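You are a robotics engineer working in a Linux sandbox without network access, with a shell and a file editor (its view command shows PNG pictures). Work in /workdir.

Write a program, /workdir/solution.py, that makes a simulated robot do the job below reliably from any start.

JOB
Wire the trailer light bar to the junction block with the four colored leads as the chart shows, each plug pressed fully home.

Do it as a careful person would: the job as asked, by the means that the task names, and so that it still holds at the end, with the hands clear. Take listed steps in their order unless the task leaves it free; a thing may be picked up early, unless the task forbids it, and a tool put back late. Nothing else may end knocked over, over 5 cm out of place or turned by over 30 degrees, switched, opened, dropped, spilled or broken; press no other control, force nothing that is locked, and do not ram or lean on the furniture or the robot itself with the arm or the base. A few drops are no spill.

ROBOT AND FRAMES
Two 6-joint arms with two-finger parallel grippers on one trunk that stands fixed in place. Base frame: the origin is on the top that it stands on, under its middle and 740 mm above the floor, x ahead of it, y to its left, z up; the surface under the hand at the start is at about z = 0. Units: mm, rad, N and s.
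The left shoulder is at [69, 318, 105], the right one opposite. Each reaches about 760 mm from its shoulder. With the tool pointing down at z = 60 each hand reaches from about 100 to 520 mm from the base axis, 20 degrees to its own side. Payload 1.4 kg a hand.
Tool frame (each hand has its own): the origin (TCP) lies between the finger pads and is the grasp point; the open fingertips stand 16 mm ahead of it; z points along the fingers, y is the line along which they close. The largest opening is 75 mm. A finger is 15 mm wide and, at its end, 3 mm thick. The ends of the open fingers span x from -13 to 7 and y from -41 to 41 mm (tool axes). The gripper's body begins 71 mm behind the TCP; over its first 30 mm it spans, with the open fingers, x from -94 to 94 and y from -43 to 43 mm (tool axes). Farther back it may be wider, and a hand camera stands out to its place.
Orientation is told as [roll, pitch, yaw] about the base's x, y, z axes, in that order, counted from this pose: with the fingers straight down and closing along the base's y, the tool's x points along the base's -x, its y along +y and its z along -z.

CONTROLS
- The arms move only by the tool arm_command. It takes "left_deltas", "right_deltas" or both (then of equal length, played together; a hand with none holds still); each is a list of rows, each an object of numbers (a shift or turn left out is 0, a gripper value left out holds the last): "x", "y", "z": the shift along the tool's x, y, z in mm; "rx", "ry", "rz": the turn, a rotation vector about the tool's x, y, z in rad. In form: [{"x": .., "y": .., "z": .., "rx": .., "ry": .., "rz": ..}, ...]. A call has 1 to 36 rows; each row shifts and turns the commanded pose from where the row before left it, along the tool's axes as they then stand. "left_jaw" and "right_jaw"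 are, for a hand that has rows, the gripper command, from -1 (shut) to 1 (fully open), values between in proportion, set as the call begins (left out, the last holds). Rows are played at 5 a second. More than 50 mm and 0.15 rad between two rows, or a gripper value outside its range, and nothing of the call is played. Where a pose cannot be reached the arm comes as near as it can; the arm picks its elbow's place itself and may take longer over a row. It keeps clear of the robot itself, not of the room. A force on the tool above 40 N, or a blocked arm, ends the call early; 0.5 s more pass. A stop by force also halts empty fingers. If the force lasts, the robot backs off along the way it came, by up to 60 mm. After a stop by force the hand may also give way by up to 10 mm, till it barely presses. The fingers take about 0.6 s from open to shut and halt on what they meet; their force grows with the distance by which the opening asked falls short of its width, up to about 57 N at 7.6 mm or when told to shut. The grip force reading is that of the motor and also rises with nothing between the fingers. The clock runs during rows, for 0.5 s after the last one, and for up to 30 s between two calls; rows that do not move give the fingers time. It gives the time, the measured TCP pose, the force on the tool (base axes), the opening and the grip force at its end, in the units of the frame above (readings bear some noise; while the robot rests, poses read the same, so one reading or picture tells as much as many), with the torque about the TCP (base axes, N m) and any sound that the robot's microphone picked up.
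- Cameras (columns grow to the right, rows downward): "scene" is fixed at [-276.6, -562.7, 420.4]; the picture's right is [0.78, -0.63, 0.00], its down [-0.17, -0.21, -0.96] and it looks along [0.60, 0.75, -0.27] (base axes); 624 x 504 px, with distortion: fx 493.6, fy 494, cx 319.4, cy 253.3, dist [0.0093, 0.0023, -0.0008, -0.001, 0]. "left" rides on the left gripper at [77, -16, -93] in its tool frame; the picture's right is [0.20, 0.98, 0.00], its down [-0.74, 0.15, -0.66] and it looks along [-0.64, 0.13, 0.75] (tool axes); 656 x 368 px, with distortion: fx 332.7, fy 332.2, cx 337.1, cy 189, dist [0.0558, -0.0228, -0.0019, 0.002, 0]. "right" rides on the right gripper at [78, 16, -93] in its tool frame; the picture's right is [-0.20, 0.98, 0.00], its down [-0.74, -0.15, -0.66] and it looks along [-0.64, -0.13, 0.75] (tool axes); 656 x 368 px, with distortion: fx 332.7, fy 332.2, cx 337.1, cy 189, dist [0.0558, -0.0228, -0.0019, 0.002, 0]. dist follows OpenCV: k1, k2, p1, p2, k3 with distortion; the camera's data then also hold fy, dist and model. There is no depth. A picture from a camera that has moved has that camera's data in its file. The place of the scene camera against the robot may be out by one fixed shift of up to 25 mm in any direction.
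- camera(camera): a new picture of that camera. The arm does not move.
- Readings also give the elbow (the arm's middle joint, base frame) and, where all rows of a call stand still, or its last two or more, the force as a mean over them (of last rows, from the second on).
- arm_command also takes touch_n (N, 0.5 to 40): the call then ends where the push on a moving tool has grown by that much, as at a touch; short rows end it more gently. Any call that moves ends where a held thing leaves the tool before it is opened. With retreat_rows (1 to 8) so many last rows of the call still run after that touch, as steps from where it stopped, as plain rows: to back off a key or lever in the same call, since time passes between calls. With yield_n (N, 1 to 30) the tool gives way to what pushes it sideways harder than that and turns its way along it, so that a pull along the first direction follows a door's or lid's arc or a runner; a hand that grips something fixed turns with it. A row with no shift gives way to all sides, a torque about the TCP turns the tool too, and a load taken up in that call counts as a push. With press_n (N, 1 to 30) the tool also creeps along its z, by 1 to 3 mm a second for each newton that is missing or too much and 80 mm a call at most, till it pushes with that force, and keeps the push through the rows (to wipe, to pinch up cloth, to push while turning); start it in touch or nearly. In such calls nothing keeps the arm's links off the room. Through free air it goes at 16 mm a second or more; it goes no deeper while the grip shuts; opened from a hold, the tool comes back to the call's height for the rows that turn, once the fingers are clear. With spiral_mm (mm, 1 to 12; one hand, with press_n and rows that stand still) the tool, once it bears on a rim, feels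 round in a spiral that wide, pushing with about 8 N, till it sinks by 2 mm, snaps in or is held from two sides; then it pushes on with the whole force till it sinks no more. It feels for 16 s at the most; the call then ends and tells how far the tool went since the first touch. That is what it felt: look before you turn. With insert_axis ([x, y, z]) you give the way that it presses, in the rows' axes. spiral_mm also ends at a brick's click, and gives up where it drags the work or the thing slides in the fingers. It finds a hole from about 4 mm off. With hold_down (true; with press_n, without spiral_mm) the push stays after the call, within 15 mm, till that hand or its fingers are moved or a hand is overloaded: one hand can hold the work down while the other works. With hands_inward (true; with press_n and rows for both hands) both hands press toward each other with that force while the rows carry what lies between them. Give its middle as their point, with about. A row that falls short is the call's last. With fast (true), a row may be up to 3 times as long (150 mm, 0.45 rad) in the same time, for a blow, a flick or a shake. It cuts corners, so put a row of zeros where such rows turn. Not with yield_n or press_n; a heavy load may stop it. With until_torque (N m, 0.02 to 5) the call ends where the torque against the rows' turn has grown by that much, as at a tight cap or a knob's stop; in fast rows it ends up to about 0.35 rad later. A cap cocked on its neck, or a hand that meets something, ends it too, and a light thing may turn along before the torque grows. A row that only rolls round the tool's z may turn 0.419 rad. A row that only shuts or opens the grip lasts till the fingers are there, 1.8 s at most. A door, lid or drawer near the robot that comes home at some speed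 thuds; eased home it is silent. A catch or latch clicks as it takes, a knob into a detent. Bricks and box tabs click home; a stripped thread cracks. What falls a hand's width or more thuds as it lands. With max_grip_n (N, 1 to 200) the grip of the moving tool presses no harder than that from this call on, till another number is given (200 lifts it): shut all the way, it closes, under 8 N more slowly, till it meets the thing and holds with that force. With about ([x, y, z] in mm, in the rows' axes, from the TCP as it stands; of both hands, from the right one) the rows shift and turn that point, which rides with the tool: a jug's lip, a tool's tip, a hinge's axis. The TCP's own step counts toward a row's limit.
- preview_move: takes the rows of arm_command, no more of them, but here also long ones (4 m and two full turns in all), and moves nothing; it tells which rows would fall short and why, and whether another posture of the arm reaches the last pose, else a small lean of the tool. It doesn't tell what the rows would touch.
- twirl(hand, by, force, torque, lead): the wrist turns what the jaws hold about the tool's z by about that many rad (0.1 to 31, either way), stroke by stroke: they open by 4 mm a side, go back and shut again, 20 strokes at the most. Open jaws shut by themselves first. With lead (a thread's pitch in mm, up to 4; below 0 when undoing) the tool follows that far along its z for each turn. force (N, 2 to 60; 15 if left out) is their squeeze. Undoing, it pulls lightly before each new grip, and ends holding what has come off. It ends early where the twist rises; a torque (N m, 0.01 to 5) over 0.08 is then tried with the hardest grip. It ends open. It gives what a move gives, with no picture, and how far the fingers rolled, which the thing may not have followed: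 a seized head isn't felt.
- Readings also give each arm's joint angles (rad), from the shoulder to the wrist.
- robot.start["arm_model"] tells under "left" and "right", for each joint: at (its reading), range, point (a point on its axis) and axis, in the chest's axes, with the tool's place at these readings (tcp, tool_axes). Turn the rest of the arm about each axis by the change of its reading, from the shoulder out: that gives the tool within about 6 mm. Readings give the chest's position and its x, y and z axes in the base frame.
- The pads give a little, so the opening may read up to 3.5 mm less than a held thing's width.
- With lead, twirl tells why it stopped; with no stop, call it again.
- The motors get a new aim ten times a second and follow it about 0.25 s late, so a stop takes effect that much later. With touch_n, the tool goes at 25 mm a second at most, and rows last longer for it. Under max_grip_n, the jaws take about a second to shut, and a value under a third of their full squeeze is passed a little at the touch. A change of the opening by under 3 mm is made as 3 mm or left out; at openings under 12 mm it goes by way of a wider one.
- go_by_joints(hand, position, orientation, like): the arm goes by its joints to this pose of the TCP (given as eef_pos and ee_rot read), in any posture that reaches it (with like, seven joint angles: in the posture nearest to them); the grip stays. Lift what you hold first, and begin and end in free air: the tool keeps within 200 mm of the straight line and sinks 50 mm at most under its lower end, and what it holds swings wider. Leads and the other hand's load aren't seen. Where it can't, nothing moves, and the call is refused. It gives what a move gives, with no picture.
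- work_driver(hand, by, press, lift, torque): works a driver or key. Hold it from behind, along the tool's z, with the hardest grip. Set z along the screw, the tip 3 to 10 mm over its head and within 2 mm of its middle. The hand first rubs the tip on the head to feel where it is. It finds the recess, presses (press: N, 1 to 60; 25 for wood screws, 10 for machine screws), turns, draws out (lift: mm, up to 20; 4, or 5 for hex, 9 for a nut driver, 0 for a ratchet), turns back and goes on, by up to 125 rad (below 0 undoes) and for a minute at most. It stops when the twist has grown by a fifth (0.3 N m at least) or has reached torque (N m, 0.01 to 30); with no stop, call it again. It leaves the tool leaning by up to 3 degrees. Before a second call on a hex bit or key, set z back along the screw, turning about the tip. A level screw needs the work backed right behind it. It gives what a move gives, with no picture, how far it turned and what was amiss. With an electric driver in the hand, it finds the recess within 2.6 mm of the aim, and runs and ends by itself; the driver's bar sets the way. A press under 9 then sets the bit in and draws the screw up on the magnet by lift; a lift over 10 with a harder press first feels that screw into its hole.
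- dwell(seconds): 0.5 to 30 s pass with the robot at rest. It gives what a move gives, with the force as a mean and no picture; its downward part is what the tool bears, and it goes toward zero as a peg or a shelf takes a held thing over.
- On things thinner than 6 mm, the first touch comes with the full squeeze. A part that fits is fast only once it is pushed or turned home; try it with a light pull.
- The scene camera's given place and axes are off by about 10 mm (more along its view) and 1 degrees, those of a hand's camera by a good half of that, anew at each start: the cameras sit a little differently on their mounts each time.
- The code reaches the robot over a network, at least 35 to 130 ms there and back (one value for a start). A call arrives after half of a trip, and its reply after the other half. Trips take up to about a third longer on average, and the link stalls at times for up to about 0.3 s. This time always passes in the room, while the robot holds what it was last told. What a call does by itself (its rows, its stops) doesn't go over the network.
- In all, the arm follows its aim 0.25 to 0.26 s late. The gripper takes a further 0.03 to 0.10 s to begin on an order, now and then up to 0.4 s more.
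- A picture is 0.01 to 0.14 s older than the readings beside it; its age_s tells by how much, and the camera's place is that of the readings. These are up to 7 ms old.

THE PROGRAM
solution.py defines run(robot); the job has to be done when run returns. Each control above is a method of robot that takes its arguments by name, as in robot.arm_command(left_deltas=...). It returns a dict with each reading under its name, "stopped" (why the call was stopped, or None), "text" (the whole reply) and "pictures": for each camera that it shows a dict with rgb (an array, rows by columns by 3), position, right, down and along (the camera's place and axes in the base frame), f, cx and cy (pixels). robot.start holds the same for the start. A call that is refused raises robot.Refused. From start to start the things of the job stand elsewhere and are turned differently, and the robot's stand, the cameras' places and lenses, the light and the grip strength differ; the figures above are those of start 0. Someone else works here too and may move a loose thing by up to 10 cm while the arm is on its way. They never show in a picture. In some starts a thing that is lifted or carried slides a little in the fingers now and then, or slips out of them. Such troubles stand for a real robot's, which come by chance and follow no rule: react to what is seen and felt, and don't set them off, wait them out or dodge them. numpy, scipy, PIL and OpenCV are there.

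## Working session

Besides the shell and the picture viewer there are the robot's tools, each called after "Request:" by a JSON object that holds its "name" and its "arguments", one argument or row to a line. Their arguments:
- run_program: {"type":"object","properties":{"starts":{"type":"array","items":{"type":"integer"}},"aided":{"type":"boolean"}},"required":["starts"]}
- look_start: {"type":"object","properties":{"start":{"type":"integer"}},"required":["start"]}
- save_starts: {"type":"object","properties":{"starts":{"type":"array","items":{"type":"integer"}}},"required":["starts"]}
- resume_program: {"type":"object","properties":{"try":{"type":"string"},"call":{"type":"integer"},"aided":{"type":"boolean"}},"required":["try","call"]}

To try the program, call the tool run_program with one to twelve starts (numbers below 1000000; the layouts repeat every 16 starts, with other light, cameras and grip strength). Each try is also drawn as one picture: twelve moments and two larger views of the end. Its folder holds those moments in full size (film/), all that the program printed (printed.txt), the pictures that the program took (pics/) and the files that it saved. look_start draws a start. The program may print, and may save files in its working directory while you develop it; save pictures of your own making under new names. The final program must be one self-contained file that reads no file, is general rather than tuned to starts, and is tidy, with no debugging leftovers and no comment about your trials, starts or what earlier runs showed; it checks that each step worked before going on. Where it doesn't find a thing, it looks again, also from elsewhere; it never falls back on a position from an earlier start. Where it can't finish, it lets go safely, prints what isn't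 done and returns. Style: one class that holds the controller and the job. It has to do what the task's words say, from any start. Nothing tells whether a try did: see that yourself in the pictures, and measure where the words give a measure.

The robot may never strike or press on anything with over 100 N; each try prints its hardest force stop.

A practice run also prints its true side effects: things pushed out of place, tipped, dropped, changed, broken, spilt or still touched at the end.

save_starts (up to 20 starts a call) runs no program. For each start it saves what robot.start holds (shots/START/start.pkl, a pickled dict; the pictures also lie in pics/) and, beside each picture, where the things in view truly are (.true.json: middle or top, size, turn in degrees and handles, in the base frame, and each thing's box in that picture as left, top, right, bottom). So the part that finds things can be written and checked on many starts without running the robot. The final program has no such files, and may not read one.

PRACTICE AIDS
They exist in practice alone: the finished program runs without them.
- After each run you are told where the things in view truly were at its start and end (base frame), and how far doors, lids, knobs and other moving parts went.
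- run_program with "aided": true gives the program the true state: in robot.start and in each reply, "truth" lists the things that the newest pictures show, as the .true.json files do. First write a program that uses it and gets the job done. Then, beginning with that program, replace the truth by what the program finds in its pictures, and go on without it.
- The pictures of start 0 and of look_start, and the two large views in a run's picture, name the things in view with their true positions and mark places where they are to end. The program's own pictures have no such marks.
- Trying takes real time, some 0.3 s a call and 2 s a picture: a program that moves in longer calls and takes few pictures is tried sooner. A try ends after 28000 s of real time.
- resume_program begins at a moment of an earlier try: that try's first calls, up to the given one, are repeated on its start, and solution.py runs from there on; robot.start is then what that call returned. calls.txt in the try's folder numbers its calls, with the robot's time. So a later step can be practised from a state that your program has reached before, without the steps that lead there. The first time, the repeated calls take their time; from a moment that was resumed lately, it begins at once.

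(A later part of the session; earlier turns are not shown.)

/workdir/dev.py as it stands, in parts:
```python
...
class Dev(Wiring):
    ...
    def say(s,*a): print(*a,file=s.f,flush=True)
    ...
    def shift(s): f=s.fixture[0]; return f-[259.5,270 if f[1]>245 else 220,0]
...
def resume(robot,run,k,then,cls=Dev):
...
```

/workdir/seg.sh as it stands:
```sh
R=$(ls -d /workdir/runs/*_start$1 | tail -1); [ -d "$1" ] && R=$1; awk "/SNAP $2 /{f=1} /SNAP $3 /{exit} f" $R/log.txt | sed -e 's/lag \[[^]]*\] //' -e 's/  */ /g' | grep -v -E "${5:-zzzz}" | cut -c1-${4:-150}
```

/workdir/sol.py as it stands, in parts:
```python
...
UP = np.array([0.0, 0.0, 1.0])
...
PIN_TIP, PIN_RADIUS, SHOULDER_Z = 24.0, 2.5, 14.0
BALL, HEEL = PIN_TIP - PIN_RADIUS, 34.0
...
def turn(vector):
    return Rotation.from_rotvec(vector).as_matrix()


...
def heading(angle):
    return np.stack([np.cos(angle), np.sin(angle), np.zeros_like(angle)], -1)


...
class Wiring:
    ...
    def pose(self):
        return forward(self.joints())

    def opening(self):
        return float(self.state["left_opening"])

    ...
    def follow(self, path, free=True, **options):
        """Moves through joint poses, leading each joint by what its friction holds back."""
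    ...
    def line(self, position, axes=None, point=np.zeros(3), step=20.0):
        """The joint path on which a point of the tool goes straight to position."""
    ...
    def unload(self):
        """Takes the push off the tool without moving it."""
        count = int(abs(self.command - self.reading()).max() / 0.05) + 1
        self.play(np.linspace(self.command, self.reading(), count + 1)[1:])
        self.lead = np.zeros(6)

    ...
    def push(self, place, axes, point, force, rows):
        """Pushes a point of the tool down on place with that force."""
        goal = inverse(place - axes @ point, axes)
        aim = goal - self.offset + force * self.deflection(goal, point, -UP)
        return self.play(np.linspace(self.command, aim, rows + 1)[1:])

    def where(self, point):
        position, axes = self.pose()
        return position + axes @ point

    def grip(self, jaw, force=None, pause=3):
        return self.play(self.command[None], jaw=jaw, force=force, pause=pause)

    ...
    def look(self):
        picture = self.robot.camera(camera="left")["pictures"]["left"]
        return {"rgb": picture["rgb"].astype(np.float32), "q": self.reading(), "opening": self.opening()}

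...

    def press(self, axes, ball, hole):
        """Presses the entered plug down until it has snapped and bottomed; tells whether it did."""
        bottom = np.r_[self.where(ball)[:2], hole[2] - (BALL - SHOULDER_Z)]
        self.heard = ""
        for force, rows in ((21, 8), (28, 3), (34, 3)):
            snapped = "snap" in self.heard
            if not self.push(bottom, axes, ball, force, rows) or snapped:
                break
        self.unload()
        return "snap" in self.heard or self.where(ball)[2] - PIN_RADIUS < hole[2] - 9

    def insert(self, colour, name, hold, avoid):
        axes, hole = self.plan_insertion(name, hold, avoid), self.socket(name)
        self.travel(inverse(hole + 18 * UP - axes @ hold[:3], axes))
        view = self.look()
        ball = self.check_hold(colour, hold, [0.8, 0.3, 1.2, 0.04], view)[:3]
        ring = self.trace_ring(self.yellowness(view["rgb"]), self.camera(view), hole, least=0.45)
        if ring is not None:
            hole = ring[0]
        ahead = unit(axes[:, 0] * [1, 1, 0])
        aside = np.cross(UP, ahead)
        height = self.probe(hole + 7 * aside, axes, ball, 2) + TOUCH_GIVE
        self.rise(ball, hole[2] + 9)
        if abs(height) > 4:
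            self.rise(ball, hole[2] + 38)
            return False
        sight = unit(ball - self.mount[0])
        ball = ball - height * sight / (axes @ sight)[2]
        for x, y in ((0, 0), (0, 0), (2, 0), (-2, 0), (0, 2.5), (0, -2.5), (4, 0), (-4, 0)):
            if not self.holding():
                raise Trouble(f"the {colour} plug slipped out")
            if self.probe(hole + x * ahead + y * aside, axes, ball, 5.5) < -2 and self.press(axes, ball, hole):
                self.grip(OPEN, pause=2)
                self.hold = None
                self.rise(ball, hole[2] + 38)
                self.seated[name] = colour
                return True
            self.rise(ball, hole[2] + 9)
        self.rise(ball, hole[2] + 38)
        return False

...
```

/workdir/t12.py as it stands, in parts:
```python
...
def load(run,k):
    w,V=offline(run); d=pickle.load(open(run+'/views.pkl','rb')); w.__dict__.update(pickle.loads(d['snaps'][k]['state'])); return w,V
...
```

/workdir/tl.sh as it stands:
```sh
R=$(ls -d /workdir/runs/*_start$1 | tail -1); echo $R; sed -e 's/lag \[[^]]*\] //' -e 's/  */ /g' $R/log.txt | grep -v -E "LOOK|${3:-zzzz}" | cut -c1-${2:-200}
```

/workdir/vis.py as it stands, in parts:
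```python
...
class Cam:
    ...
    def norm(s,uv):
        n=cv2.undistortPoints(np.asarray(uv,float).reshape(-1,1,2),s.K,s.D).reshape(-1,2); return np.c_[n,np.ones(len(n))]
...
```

```bash
cd /workdir && sh tl.sh 28 150 "^ \. " 
```

```text
/workdir/runs/042_start28
SNAP 0 call 34 insert ['yellow', 'LEFT']
INSERT yellow LEFT
 HOLD 0 [ 1.8 0.1 43.8] 16 edge 0.55 c [-4.2 0.1 23.2] tilt 0 truth [-3.2 2.3 23. ] 0
 RING (array([0.1, 1.7, 0. ]), 32)
 PROBE h -1.2 off -1.3 0.0 F 4.2
 PROBE h -2.1 off 0.7 0.9 F 4.2
 PRESS True heard: snap depth -10.1
 TELL pressed [416.0, 420.0, 54.0] 1 [31.0, 78.0] ball [-0.6 -0.9 -7.6] F [-0.5, 1.1, 1.8] heard: snap
 TELL open [416.0, 420.0, 54.0] 1 [31.0, 78.0] ball [-0.7 -0.5 -7.6] F [-1.8, 0.4, -0.7] 
 TELL pull 12 [416.0, 420.0, 54.0] 1 [31.0, 78.0] ball [ 0.3 -0.1 -5.6] F [-2.9, -0.2, -12.5] 
 TELL open [416.0, 420.0, 54.0] 1 [31.0, 78.0] ball [-0.4 -1.2 -6.6] F [-1.0, 0.8, 0.5] 
 TELL push 10 [416.0, 420.0, 54.0] 1 [31.0, 78.0] ball [-1.8 -0.9 -8.3] F [-3.4, -0.5, 9.0] 
 TELL open [416.0, 420.0, 54.0] 1 [31.0, 78.0] ball [-1.8 -0.3 -7.9] F [-0.9, 0.4, 0.8] 
 TELL pull 15 [416.0, 420.0, 54.0] 1 [31.0, 78.0] ball [-0.5 -0.1 -5.4] F [-0.8, -0.1, -11.7] 
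 TELL open [416.0, 420.0, 54.0] 1 [31.0, 78.0] ball [-1.1 -1.4 -7.4] F [0.0, -0.6, -0.5] 
 TELL push 10 [416.0, 420.0, 54.0] 1 [31.0, 78.0] ball [-2.3 -0.6 -8.9] F [0.1, 0.7, 9.3] 
 TELL open [416.0, 420.0, 54.0] 1 [31.0, 78.0] ball [-1.9 -0.4 -7.9] F [0.8, 0.3, -0.1] 
 TELL pull 18 [416.0, 420.0, 55.0] 1 [31.0, 79.0] ball [-0.4 0.1 -4.6] F [-1.9, -0.5, -12.0] 
 TELL open [416.0, 420.0, 55.0] 1 [31.0, 79.0] ball [-1.6 -0.7 -6.7] F [-0.1, -0.5, -0.5] 
 TELL push 10 [416.0, 420.0, 55.0] 1 [31.0, 79.0] ball [-1.7 -1.4 -8. ] F [1.1, -0.2, 10.9] 
 TELL open [416.0, 420.0, 55.0] 1 [31.0, 79.0] ball [-1.4 -0.7 -6.8] F [0.2, 0.2, 0.7] 
 TELL pull 21 [430.0, 427.0, 93.0] 7 [69.0, 118.0] ball [ 8.2 3.3 20.9] F [-1.0, -0.7, -2.2] heard: pop
 TELL open [416.0, 415.0, 49.0] 81 [39.0, 60.0] ball [12.8 5.9 27.5] F [-0.1, 0.3, 1.4] 
 TELL push 14 [418.0, 416.0, 48.0] 90 [39.0, 57.0] ball [ -8.6 -3.8 -14.9] F [-1.7, 0.4, 9.2] 
 TELL open [424.0, 418.0, 48.0] 87 [39.0, 58.0] ball [ -9. -3.5 -13.1] F [-0.9, 0.9, -0.8] 
 TELL pull 24 [425.0, 421.0, 49.0] 79 [37.0, 61.0] ball [30.5 11.7 49.4] F [-2.5, 0.0, -0.5] 
 TELL open [425.0, 421.0, 49.0] 79 [37.0, 61.0] ball [30.9 11.1 49.2] F [0.6, 0.5, 0.0] 
 TELL push 18 [430.0, 432.0, 47.0] 90 [40.0, 55.0] ball [-15.5 -10.8 -27.4] F [-0.8, -0.5, 10.1] 
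 TELL open [430.0, 432.0, 47.0] 90 [40.0, 55.0] ball [-10.1 -11.3 -26. ] F [1.1, -0.1, 0.7] 
DONE yellow LEFT az 250 t 149.4
real time 163 calls 76 band [5.604 8.783 8.799 9.313 7.679 5.511]
```

```bash
cd /workdir && cat > x6.py <<'E'
import sol
from dev import *
class Z(Dev):
    def tell(s,tag):
        s.look(); p,R=s.pose(); T=sorted([t for t in s.truth if 'plug' in t['name']],key=lambda t:np.linalg.norm(np.array(t['centre'])+s.shift()-p))[0]
        s.say('  TELL',tag,T['centre'],T['tilt'],T['foot_top_z'],'ball',(s.where(s.ball)-s.hole).round(1),'F',s.state['left_ft_force'],s.opening(),s.state['left_gripper_force'],s.heard); s.heard=''
    def press(s,axes,ball,hole):
        r=super().press(axes,ball,hole); s.ball,s.hole=ball,hole
        if not r: return r
        s.tell('pressed')
        here=s.where(ball)
        for tw,gf in (((0,0.1,0),20),((0,-0.1,0),16),((0.09,0,0),16),((-0.09,0,0),13),((0,0.1,0),13)):
            ax=axes@turn(np.array(tw)); s.say('--',tw,gf)
            s.grip(0,force=200,pause=3); s.push(here,ax,ball,28,6); s.tell('tilted')
            s.unload(); s.tell('unloaded'); s.push(here,ax,ball,30,4)
            s.grip(0,force=gf,pause=4); s.tell('eased'); s.unload(); s.grip(20,pause=2); s.tell('  open')
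            s.follow(s.line(here+5*UP,axes,ball,step=3)); s.follow(s.line(here,axes,ball,step=2))
        return r
def go(w,colour,name,hold): w.insert(colour,name,hold,[])
E
```

```text
(no output)
```

Request:
{"name": "resume_program", "arguments": {
  "try": "039_start28",
  "call": 34,
  "aided": true
}}

```text
start 28: the program ran to its end; ended at 162 s after 81 calls; force stops 0; side effects: none; picture: runs/043_start28/film.png
truly, at the start (base frame, mm): white lamp lead middle [188.0, 25.0, 3.0]; white bullet plug middle [125.0, 141.0, 7.0], turned -179.0 degrees; white bullet plug middle [165.0, 155.0, 7.0], turned 50.0 degrees; brown lamp lead middle [207.0, 509.0, 3.0]; brown bullet plug middle [136.0, 397.0, 7.0], turned 127.0 degrees; brown bullet plug middle [174.0, 380.0, 7.0], turned 19.0 degrees; yellow lamp lead middle [293.0, 541.0, 3.0]; yellow bullet plug middle [275.0, 410.0, 7.0], turned 128.0 degrees; yellow bullet plug middle [317.0, 411.0, 7.0], turned 155.0 degrees; green lamp lead middle [304.0, -65.0, 3.0]; green bullet plug middle [285.0, 64.0, 7.0], turned 115.0 degrees; green bullet plug middle [327.0, 68.0, 7.0], turned 73.0 degrees
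truly, at the end (base frame, mm): white lamp lead middle [188.0, 25.0, 3.0]; white bullet plug middle [125.0, 141.0, 7.0], turned -179.0 degrees; white bullet plug middle [165.0, 155.0, 7.0], turned 50.0 degrees; brown lamp lead middle [207.0, 509.0, 3.0]; brown bullet plug middle [174.0, 380.0, 7.0], turned 60.0 degrees; yellow lamp lead middle [371.0, 507.0, 52.0]; yellow bullet plug middle [300.0, 382.0, 7.0], turned 167.0 degrees; yellow bullet plug middle [416.0, 420.0, 54.0], turned -110.0 degrees; green lamp lead middle [304.0, -65.0, 3.0]; green bullet plug middle [285.0, 64.0, 7.0], turned 115.0 degrees; green bullet plug middle [327.0, 68.0, 7.0], turned 73.0 degrees; light bar chart middle [600.0, 261.0, 133.0], turned -91.0 degrees
```

```bash
cd /workdir && sh tl.sh 28 150 "^ \. " | tail -28
```

```text
 TELL pressed [416.0, 420.0, 54.0] 0 [31.0, 78.0] ball [-1.2 -0. -7.8] F [-3.7, -2.1, 2.5] 13.0 54.2 heard: snap
-- (0, 0.1, 0) 20
 TELL tilted [416.0, 420.0, 54.0] 1 [31.0, 78.0] ball [ -4.1 -1.9 -13.4] F [-1.4, -1.1, 24.3] 13.0 53.7 
 TELL unloaded [416.0, 420.0, 54.0] 1 [31.0, 78.0] ball [-1.6 -3.1 -7.8] F [-0.8, -0.6, 4.0] 13.0 54.0 
 TELL eased [416.0, 420.0, 54.0] 0 [31.0, 78.0] ball [ -6. -3.4 -16. ] F [-0.5, -0.6, 24.8] 13.3 20.7 
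 TELL open [416.0, 420.0, 54.0] 0 [31.0, 78.0] ball [-2.4 -3.9 -8.6] F [-0.9, -0.8, 0.3] 20.3 0.2 
-- (0, -0.1, 0) 16
 TELL tilted [416.0, 419.0, 54.0] 2 [31.0, 78.0] ball [ -4.5 -2.3 -13.7] F [1.1, 2.2, 25.8] 13.0 53.6 
 TELL unloaded [416.0, 419.0, 54.0] 2 [31.0, 78.0] ball [ 0.6 1.1 -6.7] F [-1.4, 0.2, 4.8] 13.0 54.0 
 TELL eased [416.0, 420.0, 54.0] 0 [31.0, 78.0] ball [ -6. -5.1 -28.3] F [0.4, 3.2, 21.2] 13.6 15.3 
 TELL open [416.0, 420.0, 54.0] 0 [31.0, 78.0] ball [ -3.4 -0.9 -23.2] F [1.0, 1.8, 3.7] 19.4 0.0 
-- (0.09, 0, 0) 16
 TELL tilted [415.0, 420.0, 55.0] 4 [31.0, 79.0] ball [ -6.2 -1.7 -14.2] F [3.6, 1.5, 25.6] 13.0 54.0 
 TELL unloaded [415.0, 420.0, 55.0] 4 [31.0, 79.0] ball [ 0. 0.3 -7.1] F [-0.3, -0.5, 3.4] 13.0 54.5 
 TELL eased [415.0, 420.0, 55.0] 4 [31.0, 79.0] ball [ -6.6 -1.8 -17.6] F [1.8, 0.4, 24.9] 13.4 18.9 
 TELL open [415.0, 420.0, 55.0] 4 [31.0, 79.0] ball [ -1.2 -0.5 -11.3] F [0.6, -1.4, 0.4] 20.4 0.1 
-- (-0.09, 0, 0) 13
 TELL tilted [417.0, 420.0, 55.0] 4 [31.0, 79.0] ball [ -2.5 -2.7 -13.3] F [-1.7, 1.0, 22.7] 13.0 54.1 
 TELL unloaded [417.0, 420.0, 55.0] 4 [31.0, 79.0] ball [-1.7 -0.8 -9.9] F [-1.9, -1.2, 1.7] 13.0 53.7 
 TELL eased [417.0, 420.0, 55.0] 5 [31.0, 79.0] ball [ -4.7 -4.7 -26.8] F [-0.9, 2.4, 22.4] 14.0 9.4 
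 TELL open [417.0, 420.0, 55.0] 3 [31.0, 79.0] ball [ -5.9 -2.5 -23.4] F [-3.1, -0.6, -0.9] 19.9 0.1 
-- (0, 0.1, 0) 13
 TELL tilted [416.0, 421.0, 55.0] 3 [31.0, 79.0] ball [ -4.5 -1.7 -14.7] F [-1.7, -2.0, 24.1] 13.0 54.4 
 TELL unloaded [416.0, 421.0, 55.0] 3 [31.0, 79.0] ball [-2.3 -1.8 -9.9] F [-1.3, -0.9, 2.9] 13.0 54.1 
 TELL eased [416.0, 420.0, 54.0] 1 [31.0, 78.0] ball [ -5.9 -4.4 -28.6] F [0.4, 0.1, 19.6] 13.7 14.8 
 TELL open [416.0, 420.0, 54.0] 1 [31.0, 78.0] ball [ -5.5 -4.2 -25.2] F [0.2, -0.2, -0.8] 19.6 0.0 
DONE yellow LEFT az 250 t 161.6
real time 216 calls 80 band [ 5.161 11.857 10.844 9.49 7.275 5.821]
```

```bash
cd /workdir && sh seg.sh runs/039_start25 34 35 170 "LOOK|travel|rise|probe<" 2>/dev/null; sh seg.sh runs/030_start31 13 14 170 "LOOK|travel|rise|probe<" 2>/dev/null;  sh seg.sh runs/039_start16 26 27 170 "LOOK|travel|rise|probe<" 2>/dev/null; python - <<'E'
import pickle
for run,i in (('039_start25',161),('030_start31',39),('039_start16',65)):
    print([(t['centre'],t['tilt'],t['foot_top_z']) for t in pickle.load(open(f'runs/{run}/views.pkl','rb'))['views'][i]['truth'] if 'plug' in t['name'] and t['tilt'] in (3,4)])
E
```

```text
SNAP 34 call 529 insert ['white', '1']
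INSERT white 1
 HOLD 160 [ 6.4 -0.1 42.7] 22 edge 0.52 c [-1.6 -0.1 22.8] tilt 2 truth [-1.2 -1.4 21.6] 8
 RING (array([0.2, 0.6, 0. ]), 32)
 PROBE h -1.6 off 1.1 -1.5 F 2.9
 PROBE h -2.2 off -1.7 -0.7 F 4.4
 . 8 push<press t 1298.0 p [246.8 294.9 78.5] F [-1.8, 0.2, 22.5] o 13.1 52.7 
 . 3 push<press t 1299.1 p [244.7 294.1 76.4] F [-1.4, 1.1, 26.9] o 13.1 52.9 
 . 3 push<press t 1300.3 p [244.1 295.3 76. ] F [-1.5, -1.2, 32.6] o 12.8 53.2 
 . 3 unload<press t 1301.5 p [249.3 293.5 81.2] F [-2.7, 1.0, 3.3] o 12.8 52.9 
 PRESS False depth -5.0
 PROBE h -3.0 off 0.4 1.0 F 7.5
 . 8 push<press t 1307.6 p [245.2 296.7 77.4] F [-0.6, -0.8, 21.2] o 12.8 52.7 
 . 3 push<press t 1308.8 p [242.8 296.7 75.6] F [0.8, 0.3, 26.7] o 12.8 53.2 
 . 3 push<press t 1310.0 p [241.2 298. 70.8] F [-0.2, 0.1, 27.9] o 13.1 53.4 ['heard: snap']
 . 3 unload<press t 1311.2 p [247.1 295.7 76.6] F [0.1, 0.9, 1.1] o 12.8 53.2 
 PRESS True heard: snap depth -9.7
 . 1 grip<insert t 1312.5 p [243.6 296. 74.3] F [-0.6, 0.8, -0.4] o 25.0 0.1 
DONE white 1 az 135 t 1314.7
SNAP 13 call 188 insert ['brown', 'TAIL']
INSERT brown TAIL
 HOLD 38 [ 0.6 -0.3 35.9] 24 edge 0.57 c [-8.2 -0.3 16.4] tilt 1 truth [-6.8 1.6 15.3] 1
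 RING (array([0.6, 0.1, 0. ]), 32)
 PROBE h -1.1 off -1.6 2.0 F 4.6
 PROBE h -0.2 off -1.2 2.4 F 7.4
 PROBE h -0.9 off -2.1 1.5 F 4.9
 PROBE h -4.0 off -1.7 0.5 F 4.3
 . 8 push<press t 351.2 p [408.2 311.9 64. ] F [-0.2, -0.8, 19.6] o 13.0 59.7 
 . 3 push<press t 352.4 p [405.9 312.1 59. ] F [0.9, -1.4, 26.1] o 13.0 59.7 
 . 3 push<press t 353.5 p [405.3 311.9 58.2] F [1.3, -0.5, 29.1] o 13.0 60.0 ['heard: snap']
 . 3 unload<press t 354.7 p [411.3 312.9 66.1] F [-1.0, -0.2, 4.9] o 13.0 60.0 
 PRESS True heard: snap depth -8.7
 . 1 grip<insert t 356.1 p [411.3 311.6 63.6] F [-0.6, 0.4, 0.7] o 24.8 0.1 
DONE brown TAIL az 230 t 358.3
SNAP 26 call 359 insert ['white', '1']
INSERT white 1
 HOLD 64 [ 4.2 -0.2 41. ] 24 edge 0.58 c [-4.6 -0.2 21.4] tilt 0 truth [-4.1 -2.4 22.1] 1
 RING (array([-0.5, 1.4, 0. ]), 32)
 PROBE h -0.2 off 0.2 -0.1 F 7.0
 PROBE h -3.0 off -1.4 0.6 F 6.5
 . 8 push<press t 616.7 p [237.5 346.5 69.9] F [-0.1, 0.2, 18.5] o 12.9 57.0 ['heard: snap']
 . 3 push<press t 618.0 p [234.9 346.9 67.6] F [-1.2, -0.6, 23.0] o 12.9 57.4 
 . 3 unload<press t 619.1 p [240.6 345.8 73.1] F [-3.1, 0.0, 3.7] o 12.9 56.6 
 PRESS True heard: snap depth -9.6
 . 1 grip<insert t 620.7 p [241. 345.9 73.6] F [-0.5, -0.3, -0.3] o 24.9 0.1 
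DONE white 1 az 150 t 622.9
[([259.0, 288.0, 55.0], 4, [31.0, 79.0])]
[([417.0, 319.0, 56.0], 4, [32.0, 80.0])]
[([259.0, 339.0, 55.0], 3, [31.0, 79.0])]
```

```bash
cd /workdir && grep -h "PRESS" runs/03[09]_start*/log.txt | sed 's/depth.*//' | sort | uniq -c; python - <<'E'
s=open('parts/e_job.py').read()
i=s.index('    def press('); j=s.index('    def insert(')
s=s[:i]+'''    def press(self, axes, ball, hole):
        """Presses the entered plug down until it has snapped and bottomed; tells whether it did.

        A stiff plug is rocked a little. At the end the grip is eased, so that the plug can right itself.
        """
        bottom = np.r_[self.where(ball)[:2], hole[2] - (BALL - SHOULDER_Z)]
        self.heard = ""
        going = self.push(bottom, axes, ball, 21, rows=8)
        for force, rock in ((28, 0), (34, 0), (34, 0.05), (39, 0.07)):
            snapped = "snap" in self.heard
            for twist in [*rock * heading(np.arange(4 if rock else 0) * np.pi / 2), np.zeros(3)]:
                going = going and self.push(bottom, axes @ turn(twist), ball, force, rows=3)
            if snapped:
                break
        if going and "snap" in self.heard:
            self.grip(0, force=0.75 * force, pause=3)
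        self.unload()
        return "snap" in self.heard or self.where(ball)[2] - PIN_RADIUS < hole[2] - 9

'''+s[j:]
open('parts/e_job.py','w').write(s)
E
sh build.sh; cat > x6.py <<'E'
import sol
from dev import *
class Z(Dev):
    def press(s,axes,ball,hole):
        r=super().press(axes,ball,hole); s.look(); p,R=s.pose(); T=sorted([t for t in s.truth if 'plug' in t['name']],key=lambda t:np.linalg.norm(np.array(t['centre'])+s.shift()-p))[0]
        s.say('  TELL',T['centre'],T['tilt'],T['foot_top_z']); return r
def go(w,colour,name,hold): w.insert(colour,name,hold,[])
E
cat > solution.py <<'E'
import sys; sys.path.insert(0,'/workdir')
from x6 import *
def run(robot):
    if robot.start['t']>1000: resume(robot,'039_start25',34,go,Z)
    else: resume(robot,'030_start31',13,go,Z)
E
```

```text
     19   PRESS False  
    123   PRESS True heard: snap 
```

Request:
{"name": "resume_program", "arguments": {
  "try": "030_start31",
  "call": 188,
  "aided": true
}}

```text
start 31: the program ran to its end; ended at 363 s after 23 calls; force stops 0; side effects: bar lead brown is still touched; picture: runs/044_start31/film.png
truly, at the start (base frame, mm): white lamp lead middle [174.0, 0.0, 3.0]; white bullet plug middle [86.0, 99.0, 7.0], turned -165.0 degrees; white bullet plug middle [121.0, 122.0, 7.0], turned 64.0 degrees; brown lamp lead middle [116.0, 546.0, 3.0]; brown bullet plug middle [65.0, 424.0, 7.0], turned 137.0 degrees; yellow lamp lead middle [330.0, 602.0, 3.0]; yellow bullet plug middle [252.0, 495.0, 7.0], turned 100.0 degrees; yellow bullet plug middle [289.0, 476.0, 7.0], turned 127.0 degrees; green lamp lead middle [301.0, -68.0, 3.0]; green bullet plug middle [296.0, 64.0, 7.0], turned 155.0 degrees; green bullet plug middle [337.0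, 59.0, 7.0], turned 24.0 degrees
truly, at the end (base frame, mm): white lamp lead middle [174.0, 0.0, 3.0]; white bullet plug middle [86.0, 99.0, 7.0], turned -165.0 degrees; white bullet plug middle [121.0, 122.0, 7.0], turned 64.0 degrees; brown lamp lead middle [389.0, 322.0, 95.0]; brown bullet plug middle [416.0, 320.0, 54.0], turned 140.0 degrees; brown bullet plug middle [258.0, 293.0, 54.0], turned -140.0 degrees; yellow lamp lead middle [320.0, 378.0, 61.0]; yellow bullet plug middle [258.0, 247.0, 54.0], turned 121.0 degrees; yellow bullet plug middle [416.0, 420.0, 55.0], turned -114.0 degrees; green lamp lead middle [301.0, -68.0, 3.0]; green bullet plug middle [296.0, 64.0, 7.0], turned 155.0 degrees; green bullet plug middle [337.0, 59.0, 7.0], turned 24.0 degrees; light bar chart middle [595.0, 338.0, 133.0], turned -86.0 degrees; cylinder head leaflet middle [841.0, 270.0, 133.0], turned 90.0 degrees
```

Request:
{"name": "resume_program", "arguments": {
  "try": "039_start25",
  "call": 529,
  "aided": true
}}

```text
start 25: the program ran to its end; ended at 1319 s after 28 calls; force stops 0; side effects: none; picture: runs/045_start25/film.png
truly, at the start (base frame, mm): white lamp lead middle [168.0, -25.0, 5.0]; white bullet plug middle [95.0, 92.0, 7.0], turned -163.0 degrees; white bullet plug middle [134.0, 95.0, 7.0], turned -137.0 degrees; brown lamp lead middle [224.0, 547.0, 3.0]; brown bullet plug middle [186.0, 417.0, 7.0], turned 73.0 degrees; brown bullet plug middle [214.0, 420.0, 7.0], turned -138.0 degrees; yellow lamp lead middle [271.0, 528.0, 3.0]; yellow bullet plug middle [290.0, 391.0, 7.0], turned -173.0 degrees; yellow bullet plug middle [327.0, 416.0, 7.0], turned -169.0 degrees; green lamp lead middle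 [193.0, -48.0, 3.0]; green bullet plug middle [218.0, 86.0, 7.0], turned 130.0 degrees; light bar chart middle [586.0, 347.0, 133.0], turned -92.0 degrees
truly, at the end (base frame, mm): white lamp lead middle [327.0, 175.0, 92.0]; white bullet plug middle [416.0, 170.0, 55.0], turned -146.0 degrees; white bullet plug middle [258.0, 289.0, 54.0], turned -44.0 degrees; brown lamp lead middle [242.0, 304.0, 43.0]; brown bullet plug middle [118.0, 334.0, 7.0], turned 80.0 degrees; brown bullet plug middle [120.0, 300.0, 11.0], turned 160.0 degrees; yellow lamp lead middle [321.0, 310.0, 74.0]; yellow bullet plug middle [416.0, 370.0, 55.0], turned -109.0 degrees; yellow bullet plug middle [258.0, 197.0, 54.0], turned -149.0 degrees; green lamp lead middle [312.0, 90.0, 103.0]; green bullet plug middle [416.0, 70.0, 55.0], turned -66.0 degrees; green bullet plug middle [258.0, 151.0, 54.0], turned -155.0 degrees; light bar chart middle [586.0, 347.0, 133.0], turned -92.0 degrees
```

```bash
cd /workdir && sh tl.sh 31 150 "travel|rise|probe<"; sh tl.sh 25 150 "travel|rise|probe<"
```

```text
/workdir/runs/044_start31
SNAP 0 call 188 insert ['brown', 'TAIL']
INSERT brown TAIL
 HOLD 0 [ 0.7 -0.3 35.9] 24 edge 0.57 c [-8.2 -0.3 16.3] tilt 2 truth [-6.4 2. 15.5] 0
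 RING (array([1.1, 0.5, 0. ]), 32)
 PROBE h -1.0 off -1.9 1.6 F 5.0
 PROBE h -0.9 off -1.6 1.9 F 5.7
 PROBE h -0.5 off -2.0 1.6 F 7.2
 PROBE h -4.0 off -2.4 -0.8 F 5.3
 . 8 push<press t 350.7 p [408.4 312.4 62.6] F [-1.0, -1.0, 19.1] o 13.0 60.3 ['heard: snap']
 . 3 push<press t 352.0 p [405.6 312.3 57.3] F [1.1, -0.1, 24.9] o 13.0 60.2 
 . 1 grip<press t 353.4 p [405.5 312.6 57. ] F [1.8, 0.5, 23.5] o 13.1 24.1 
 . 3 unload<press t 354.6 p [411.2 312. 64.4] F [-3.6, 0.0, 1.1] o 13.1 23.9 
 PRESS True heard: snap depth -10.6
 TELL [416.0, 320.0, 54.0] 0 [31.0, 78.0]
 . 1 grip<insert t 360.7 p [411. 312.3 63.7] F [-1.2, -0.5, 0.2] o 25.2 0.1 
DONE brown TAIL az 230 t 362.9
real time 93 calls 166 band [3.939 7.188 9.568 7.691 7.514 4.885]
/workdir/runs/045_start25
SNAP 0 call 529 insert ['white', '1']
INSERT white 1
 HOLD 0 [ 6.2 -0.2 42.8] 21 edge 0.51 c [-1.5 -0.2 22.8] tilt 1 truth [-1.7 -1.5 22.1] 8
 RING (array([-0.1, 0.6, 0. ]), 32)
 PROBE h -1.6 off -0.2 1.3 F 4.9
 PROBE h -2.1 off -1.2 -1.0 F 5.0
 . 8 push<press t 1298.6 p [245.7 295.2 77.2] F [-1.1, 1.2, 23.0] o 13.1 53.1 
 . 3 push<press t 1299.8 p [244.4 295.1 76.3] F [-0.4, 2.2, 28.9] o 13.1 53.2 
 . 3 push<press t 1301.0 p [243.4 296. 75.4] F [-0.4, 0.2, 32.8] o 13.1 52.7 
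 . 3 push<press t 1302.1 p [245.5 297.9 74.5] F [-4.8, -2.3, 31.6] o 12.8 52.8 
 . 3 push<press t 1303.3 p [245.4 294.3 74.8] F [-1.0, 2.4, 33.7] o 12.8 52.5 
 . 3 push<press t 1304.5 p [241.9 295.2 74.5] F [1.4, -0.5, 31.3] o 12.8 53.4 
 . 3 push<press t 1305.7 p [241.8 297.9 74. ] F [-0.4, -0.5, 31.3] o 12.8 53.1 
 . 3 push<press t 1306.8 p [243.2 296.1 73.8] F [-3.1, 1.8, 30.8] o 12.8 53.4 
 . 3 push<press t 1308.1 p [245.8 298.9 73.5] F [-3.8, -1.9, 34.6] o 12.8 52.9 
 . 3 push<press t 1309.3 p [244.6 295. 72.8] F [-1.7, 3.2, 35.3] o 12.8 53.0 
 . 3 push<press t 1310.5 p [237.7 296.2 68.2] F [5.0, 1.5, 30.6] o 13.1 53.2 ['heard: snap']
 . 3 push<press t 1311.7 p [238.1 300.5 67.3] F [2.8, -4.6, 27.4] o 13.1 53.3 
 . 3 push<press t 1312.9 p [239.6 298.1 67.5] F [-2.2, 2.0, 29.4] o 13.1 52.6 
 . 1 grip<press t 1314.3 p [239.5 297.9 67.5] F [1.6, 1.3, 29.0] o 13.1 33.1 
 . 3 unload<press t 1315.5 p [245.6 297. 72.8] F [-1.1, 1.0, 1.9] o 13.1 32.3 
 PRESS True heard: snap depth -13.5
 TELL [258.0, 289.0, 54.0] 0 [31.0, 78.0]
 . 1 grip<insert t 1317.0 p [245.2 297. 72.8] F [-0.1, 0.6, 0.3] o 25.0 0.1 
DONE white 1 az 135 t 1319.3
real time 58 calls 384 band [7.242 8.011 8.34 6.544 8.446 6.68 ]
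```

```bash
cd /workdir && for f in runs/03[09]_start*/log.txt; do grep -H -B5 "lead caught" $f | grep -v LOOK | sed -e 's/lag \[[^]]*\] //' -e 's/  */ /g' -e 's/runs.//' -e 's/.log.txt//' | cut -c1-150; done; python - <<'E'
import re,glob,numpy as np
F=[]
for f in glob.glob('/workdir/runs/03[09]_start*/log.txt'):
    for l in open(f):
        m=re.match(r'\s+\. \d+ (travel\S+|pick<pick|rise\S+) .* F \[(.*?)\] o (\S+)',l)
        if m: F.append((m[1],np.linalg.norm(eval(m[2])),f[-19:-8],l.split()[4]))
for k in sorted({f[0] for f in F}):
    a=np.array([f[1] for f in F if f[0]==k]); print(k,len(a),np.percentile(a,[50,90,99]).round(1),np.sort(a)[-6:].round(1))
E
```

```text
039_start18- PIVOT [-34. 93. 0.] slant 46
039_start18- . 4 travel<carry t 303.8 p [220.3 389. 80.5] F [2.9, 1.0, 0.2] o 13.3 14.7 
039_start18- . 4 travel<carry t 305.1 p [231.3 385.6 78.1] F [4.7, 0.1, -0.1] o 13.3 14.4 
039_start18- . 4 travel<carry t 306.5 p [260.7 379.9 76.5] F [12.6, -4.8, -4.6] o 13.3 13.9 
039_start18- . 12 travel<carry t 309.4 p [214.6 390.4 57.7] F [0.4, 1.7, 0.5] o 13.3 14.3 
039_start18:TROUBLE a lead caught on the way
039_start20- . 24 travel<approach t 812.8 p [193.1 176.4 75.3] F [1.5, -0.5, 2.0] o 40.1 0.0 
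039_start20- find 70 white [(0.81, [-65, -95, 8], 141)] truth [([157, -49, 54], 1), ([-63, -91, 8], 90)]
039_start20- . 17 travel<approach t 818.1 p [193.5 164.1 55.3] F [-0.7, -5.8, 11.1] o 25.0 0.0 
039_start20- . 17 travel<approach t 822.5 p [193. 175.1 75.3] F [1.1, -0.9, 1.4] o 25.0 0.0 
039_start20:TROUBLE a lead caught on the way
pick<pick 623 [ 2.8  7.  11.9] [13.9 14.2 14.4 17.  23.9 24. ]
rise<insert 282 [ 1.9  3.3 15.2] [14.  14.6 15.2 15.2 16.2 17.9]
travel<approach 505 [1.6 2.5 4.5] [ 4.5  4.9  5.1  5.4  6.4 12.5]
travel<carry 558 [2.  3.4 4.7] [ 4.7  4.9  4.9  6.2 14.2 14.2]
travel<insert 493 [2.3 4.  5.1] [5.1 5.2 5.2 5.3 5.3 5.6]
travel<run 16 [2.6 3.7 4.5] [3.  3.1 3.3 3.6 3.7 4.6]
travel<view_of 862 [2.1 3.4 5.2] [5.8 5.9 6.  6.4 6.4 6.6]
```

```bash
cd /workdir && ls && wc -l parts/*.py sol.py && cat build.sh stub.py && cat parts/a_head.py
```

```text
__pycache__
ba0.py
ba1.py
build.sh
chk.py
dev.py
exp.py
last.sh
lay.py
lib.py
mont.py
parts
pics
pv.py
runs
sc.py
sc2.py
seg.sh
shots
sm.py
sm.sh
sol.py
solution.py
start0
stub.py
t1.py
t10.py
t11.py
t12.py
t13.py
t14.py
t15.py
t17.py
t18.py
t19.py
t2.py
t20.py
t21.py
t22.py
t23.py
t24.py
t3.py
t4.py
t5.py
t6.py
t7.py
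t8.py
t9.py
th.py
tl.sh
tmp
vis.py
vw.py
x1.py
x2.py
x3.py
x4.py
x5.py
x6.py
   191 parts/a_head.py
   297 parts/b_motion.py
   172 parts/c_vision.py
   233 parts/d_plugs.py
   465 parts/e_job.py
     3 parts/z_tail.py
  1361 sol.py
  2722 total
cd /workdir; cat parts/[a-z]_*.py > sol.py
import sys; sys.path.insert(0,'/workdir')
from dev import *
def run(robot): main(robot)
"""Wires the trailer light bar to the junction block with the left arm.

Each plug is found with the hand camera, picked off the bench, stood upright in
the fingers against the end of the block, and pressed into its socket.
"""
import re
from collections import namedtuple
from types import SimpleNamespace

import cv2
import numpy as np
from scipy.ndimage import map_coordinates
from scipy.spatial.transform import Rotation

UP = np.array([0.0, 0.0, 1.0])
DOWN = np.diag([-1.0, 1.0, -1.0])

# The left arm: shoulder, link lengths, wrist point in the tool frame, joint ranges and stiffness.
SHOULDER = np.array([60.0, 300.0, 105.0])
UPPER_ARM, FOREARM, WRIST_LINK, ELBOW_SET = 264.0, 252.3, 74.0, 0.2403
WRIST = np.array([-44.0, 0.0, -166.3])
LOWER = np.array([-2.583, -1.536, 0.035, -1.536, 0.035, -2.059])
UPPER = np.array([3.019, 2.059, 3.054, 1.536, 3.107, 2.059])
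STIFFNESS = np.array([80.0, 80.0, 80.0, 10.0, 10.0, 10.0]) * 1000

# Spheres (x, y, z, radius) in the tool frame; those of a finger count y from its pad.
HAND = np.array([
    [83, -19, -104, 20], [44, -15, -117, 20], [-10, 25, -84, 22], [-10, -25, -84, 24],
    [-70, 25, -88, 25], [-70, -25, -88, 25], [-40, 0, -90, 30], [-44, 0, -135, 34]], float)
FINGER = np.array([
    [4, 1.5, 13, 2.5], [-5, 1.5, 13, 2.5], [3, 3, 2, 3.5], [-8, 3, 2, 3.5], [-19, 2, 2, 3],
    [1, 5, -12, 5], [-14, 4, -12, 5], [-32, 3, -12, 4], [-2, 8, -30, 8], [-25, 6, -30, 8],
    [-48, 4, -30, 6], [-7, 14, -54, 14], [-40, 10, -54, 13], [-70, 6, -54, 9]], float)
FINGER_SECTIONS = np.array([[[6, 0, 16], [6, 3, 16], [-6, 3, 16], [-6, 0, 16]],
                            [[7, 0, -8], [7, 8, -8], [-28, 4, -8], [-28, 0, -8]],
                            [[8, 0, -52], [8, 29, -52], [-80, 8, -52], [-80, 0, -52]],
                            [[8, 0, -70], [8, 29, -70], [-80, 8, -70], [-80, 0, -70]]], float)
FINGERTIP = np.array([6.0, 1.65, 15.5])

# The fixture, in its own frame: origin between block sockets 2 and 3, x toward the bar.
SOCKET_Z, RING_RADIUS = 40.0, 9.5
SOCKETS = {"1": (0, 69), "2": (0, 23), "3": (0, -23), "4": (0, -69),
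           "LEFT": (158, 150), "TAIL": (158, 50), "GROUND": (158, -50), "RIGHT": (158, -150)}
# Boxes (x from, x to, y from, y to, top): block, its tabs and feed cable, bar, socket boxes, lamps, feet, chart.
BLOCK_END, BAR_FRONT = 93.0, 90.0
SOLIDS = np.array([
    [-44, 18, -BLOCK_END, BLOCK_END, 40], [-25, -2, -113, 113, 7], [18, 52, -9, 9, 30],
    [BAR_FRONT, 190, -365, 365, 26], [143, 173, -165, -135, 40], [143, 173, -65, -35, 40],
    [143, 173, 35, 65, 40], [143, 173, 135, 165, 40], [98, 185, 192, 362, 52], [98, 185, -362, -192, 52],
    [75, 90, 257, 287, 9], [75, 90, -287, -257, 9],
    [205, 450, -320, 320, 50], [230, 450, -320, 320, 140], [270, 450, -320, 320, 280]], float)
LEAD_LENGTH, FLAT = 470.0, 14.1
CHART = {"white": ("1", "GROUND"), "brown": ("2", "TAIL"),
         "yellow": ("3", "LEFT"), "green": ("4", "RIGHT")}
TINTS = {"white": (-0.16, -0.19), "brown": (0.14, -0.08), "yellow": (0.0, 0.6), "green": (-0.55, 0.2)}
ORDER = (("yellow", "LEFT"), ("yellow", "3"), ("brown", "2"), ("brown", "TAIL"),
         ("green", "RIGHT"), ("green", "4"), ("white", "GROUND"), ("white", "1"))

OPEN, WIDE, TRANSIT, SNAG_FORCE = 25.0, 40.0, 165.0, 11.0
TOUCH_GIVE = 0.4
# How a route may be bent: in swing, reach, height, pitch, wrist yaw and roll.
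DETOURS = (np.arange(-2, 3) * 0.15, np.arange(-3, 7) * 25, (0, -25, -50), np.arange(-2, 3) * 0.15, 0, 0)
# Points of the tool: where it takes a plug, and the front corner of the fingertips.
PINCH, NAIL = np.array([0.0, 0.0, 11.0]), np.array([6.0, 0.0, 16.0])
UPRIGHT = np.array([2.5, 0.0, 41.5, 0.38])
# Ways to take a lying plug: the hand's quarter turns from the pin's direction, cost, opening, and the choice
# of distances behind the plug's middle, tilts, leans and shifts. Only the first way leads on to a socket.
Way = namedtuple("Way", "quarter cost jaw backs tilts leans shifts")
LEANS = (0, 0.15, -0.15, 0.3, -0.3)
BY_BODY = Way(0, 0.0, OPEN, (8.5,), (0.5, 0.35, 0.2, 0), LEANS, (0, 3, -3))
WAYS = (BY_BODY, Way(2, 3.5, OPEN, (0,), (0.5, 0.35, 0.2, 0, -0.25), LEANS, (0, 3, -3)),
        *(Way(quarter, 4.0, WIDE, (0,), (0, 0.2, -0.15, -0.3, -0.45), (0, 0.12, -0.12), (0, 4, -4, 7, -7))
          for quarter in (1, 3)),
        *(Way(quarter, 5.5, OPEN, (32, 45, 60), (0.55, 0.3, 0, -0.25), LEANS, (0,)) for quarter in (0, 2)))

# A plug, in its own frame (origin in the middle of the body, z toward the pin), as convex parts.
PIN_TIP, PIN_RADIUS, SHOULDER_Z = 24.0, 2.5, 14.0
BALL, HEEL = PIN_TIP - PIN_RADIUS, 34.0
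ROUND = np.array([[np.cos(a), np.sin(a)] for a in np.arange(12) * np.pi / 6])
SQUARE = np.array([[a * x, b * y] for x, y in ((7, 5.7), (5.7, 7)) for a in (-1, 1) for b in (-1, 1)])
PLUG = [np.array([[x, y, z] for outline, z in part for x, y in outline]) for part in (
    ((SQUARE, SHOULDER_Z), (SQUARE, -14)), ((4.4 * ROUND, -14), (2.6 * ROUND, -24)),
    ((2.2 * ROUND, -24), (2.2 * ROUND, -34)), ((2.5 * ROUND, SHOULDER_Z), (2.5 * ROUND, PIN_TIP - 0.7)))]


def turn(vector):
    return Rotation.from_rotvec(vector).as_matrix()


def turn_between(a, b):
    """The rotation vector, in the axes of a, that takes a to b."""
    return Rotation.from_matrix(np.swapaxes(a, -1, -2) @ b).as_rotvec()


def unit(v):
    return v / np.linalg.norm(v, axis=-1, keepdims=True)


def heading(angle):
    return np.stack([np.cos(angle), np.sin(angle), np.zeros_like(angle)], -1)


def wrap(angle):
    return np.angle(np.exp(1j * angle))


def grid(*values):
    return [g.ravel() for g in np.meshgrid(*values)]


def hand_frame(azimuth, tilt, lean=0.0):
    """Tool axes with the camera side toward azimuth and the fingers tilted toward it."""
    angles = np.stack(np.broadcast_arrays(azimuth + np.pi, lean, tilt), -1)
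    return Rotation.from_euler("ZXY", angles).as_matrix() @ DOWN


def linkage(q):
    """Tool position and axes, then shoulder, elbow and wrist, for joint angles (..., 6)."""
    q = np.asarray(q, float)
    out = heading(-q[..., 0])
    side = np.cross(UP, out)

    def link(angle):
        return np.sin(angle)[..., None] * out + np.cos(angle)[..., None] * UP

    shoulder = SHOULDER + 20 * out
    elbow = shoulder + UPPER_ARM * link(q[..., 1])
    wrist = elbow + FOREARM * link(q[..., 1] + q[..., 2] - ELBOW_SET)
    last = link(q[..., 1:4].sum(-1))
    hinge = np.cross(side, last)
    z = last * np.sin(q[..., 4:5]) - side * np.cos(q[..., 4:5])
    x = hinge * np.cos(q[..., 5:6]) - np.cross(z, hinge) * np.sin(q[..., 5:6])
    axes = np.stack([x, np.cross(z, x), z], -1)
    return wrist + WRIST_LINK * last - axes @ WRIST, axes, shoulder, elbow, wrist


def forward(q):
    return linkage(q)[:2]


def inverse(position, axes):
    """Joint angles for tool poses; NaN where out of reach."""
    w = position + axes @ WRIST - SHOULDER
    azimuth = np.arctan2(w[..., 1], w[..., 0])
    out = heading(azimuth)
    side = np.cross(UP, out)
    x, z = axes[..., 0], axes[..., 2]
    pitch = np.arctan2((z * out).sum(-1), z[..., 2]) % (2 * np.pi)
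    last = np.sin(pitch)[..., None] * out + np.cos(pitch)[..., None] * UP
    hinge = np.cross(side, last)
    yaw = np.pi / 2 + np.arcsin(np.clip((z * side).sum(-1), -1, 1))
    roll = -np.arctan2((x * np.cross(z, hinge)).sum(-1), (x * hinge).sum(-1))
    w = w - WRIST_LINK * last - 20 * out
    reach, height = (w * out).sum(-1), w[..., 2]
    cosine = (reach ** 2 + height ** 2 - UPPER_ARM ** 2 - FOREARM ** 2) / (2 * UPPER_ARM * FOREARM)
    bend = np.arccos(np.where(abs(cosine) <= 1, cosine, np.nan))
    lift = np.arctan2(reach, height) - np.arctan2(FOREARM * np.sin(bend), UPPER_ARM + FOREARM * cosine)
    bend = bend + ELBOW_SET
    return np.stack([-azimuth, lift, bend, pitch - lift - bend, yaw, roll], -1)


def box_distance(points, low, high):
    d = np.maximum(low - points, points - high)
    return np.linalg.norm(np.maximum(d, 0), axis=-1) + np.minimum(d.max(-1), 0)


def segment_distance(points, a, b):
    d = b - a
    t = np.clip(((points - a) * d).sum(-1) / (d * d).sum(-1), 0, 1)
    return np.linalg.norm(points - a - t[..., None] * d, axis=-1)


def sample(image, pixels):
    return map_coordinates(image, [pixels[..., 1], pixels[..., 0]], order=1, mode="nearest")


def ramp(value, zero, one):
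    return np.clip((value - zero) / (one - zero), 0, 1)


def hull_distance(corners, pixels):
    """Signed distance of pixels from the convex hull of corners, negative inside."""
    hull = corners[cv2.convexHull(corners.astype(np.float32), returnPoints=False)[:, 0]]
    normals = unit(np.roll(hull, -1, 0) - hull + 1e-9)[:, ::-1] * [1, -1]
    return (pixels @ normals.T - (normals * hull).sum(1)).max(-1)


class Trouble(Exception):
    """A step did not work out."""
```

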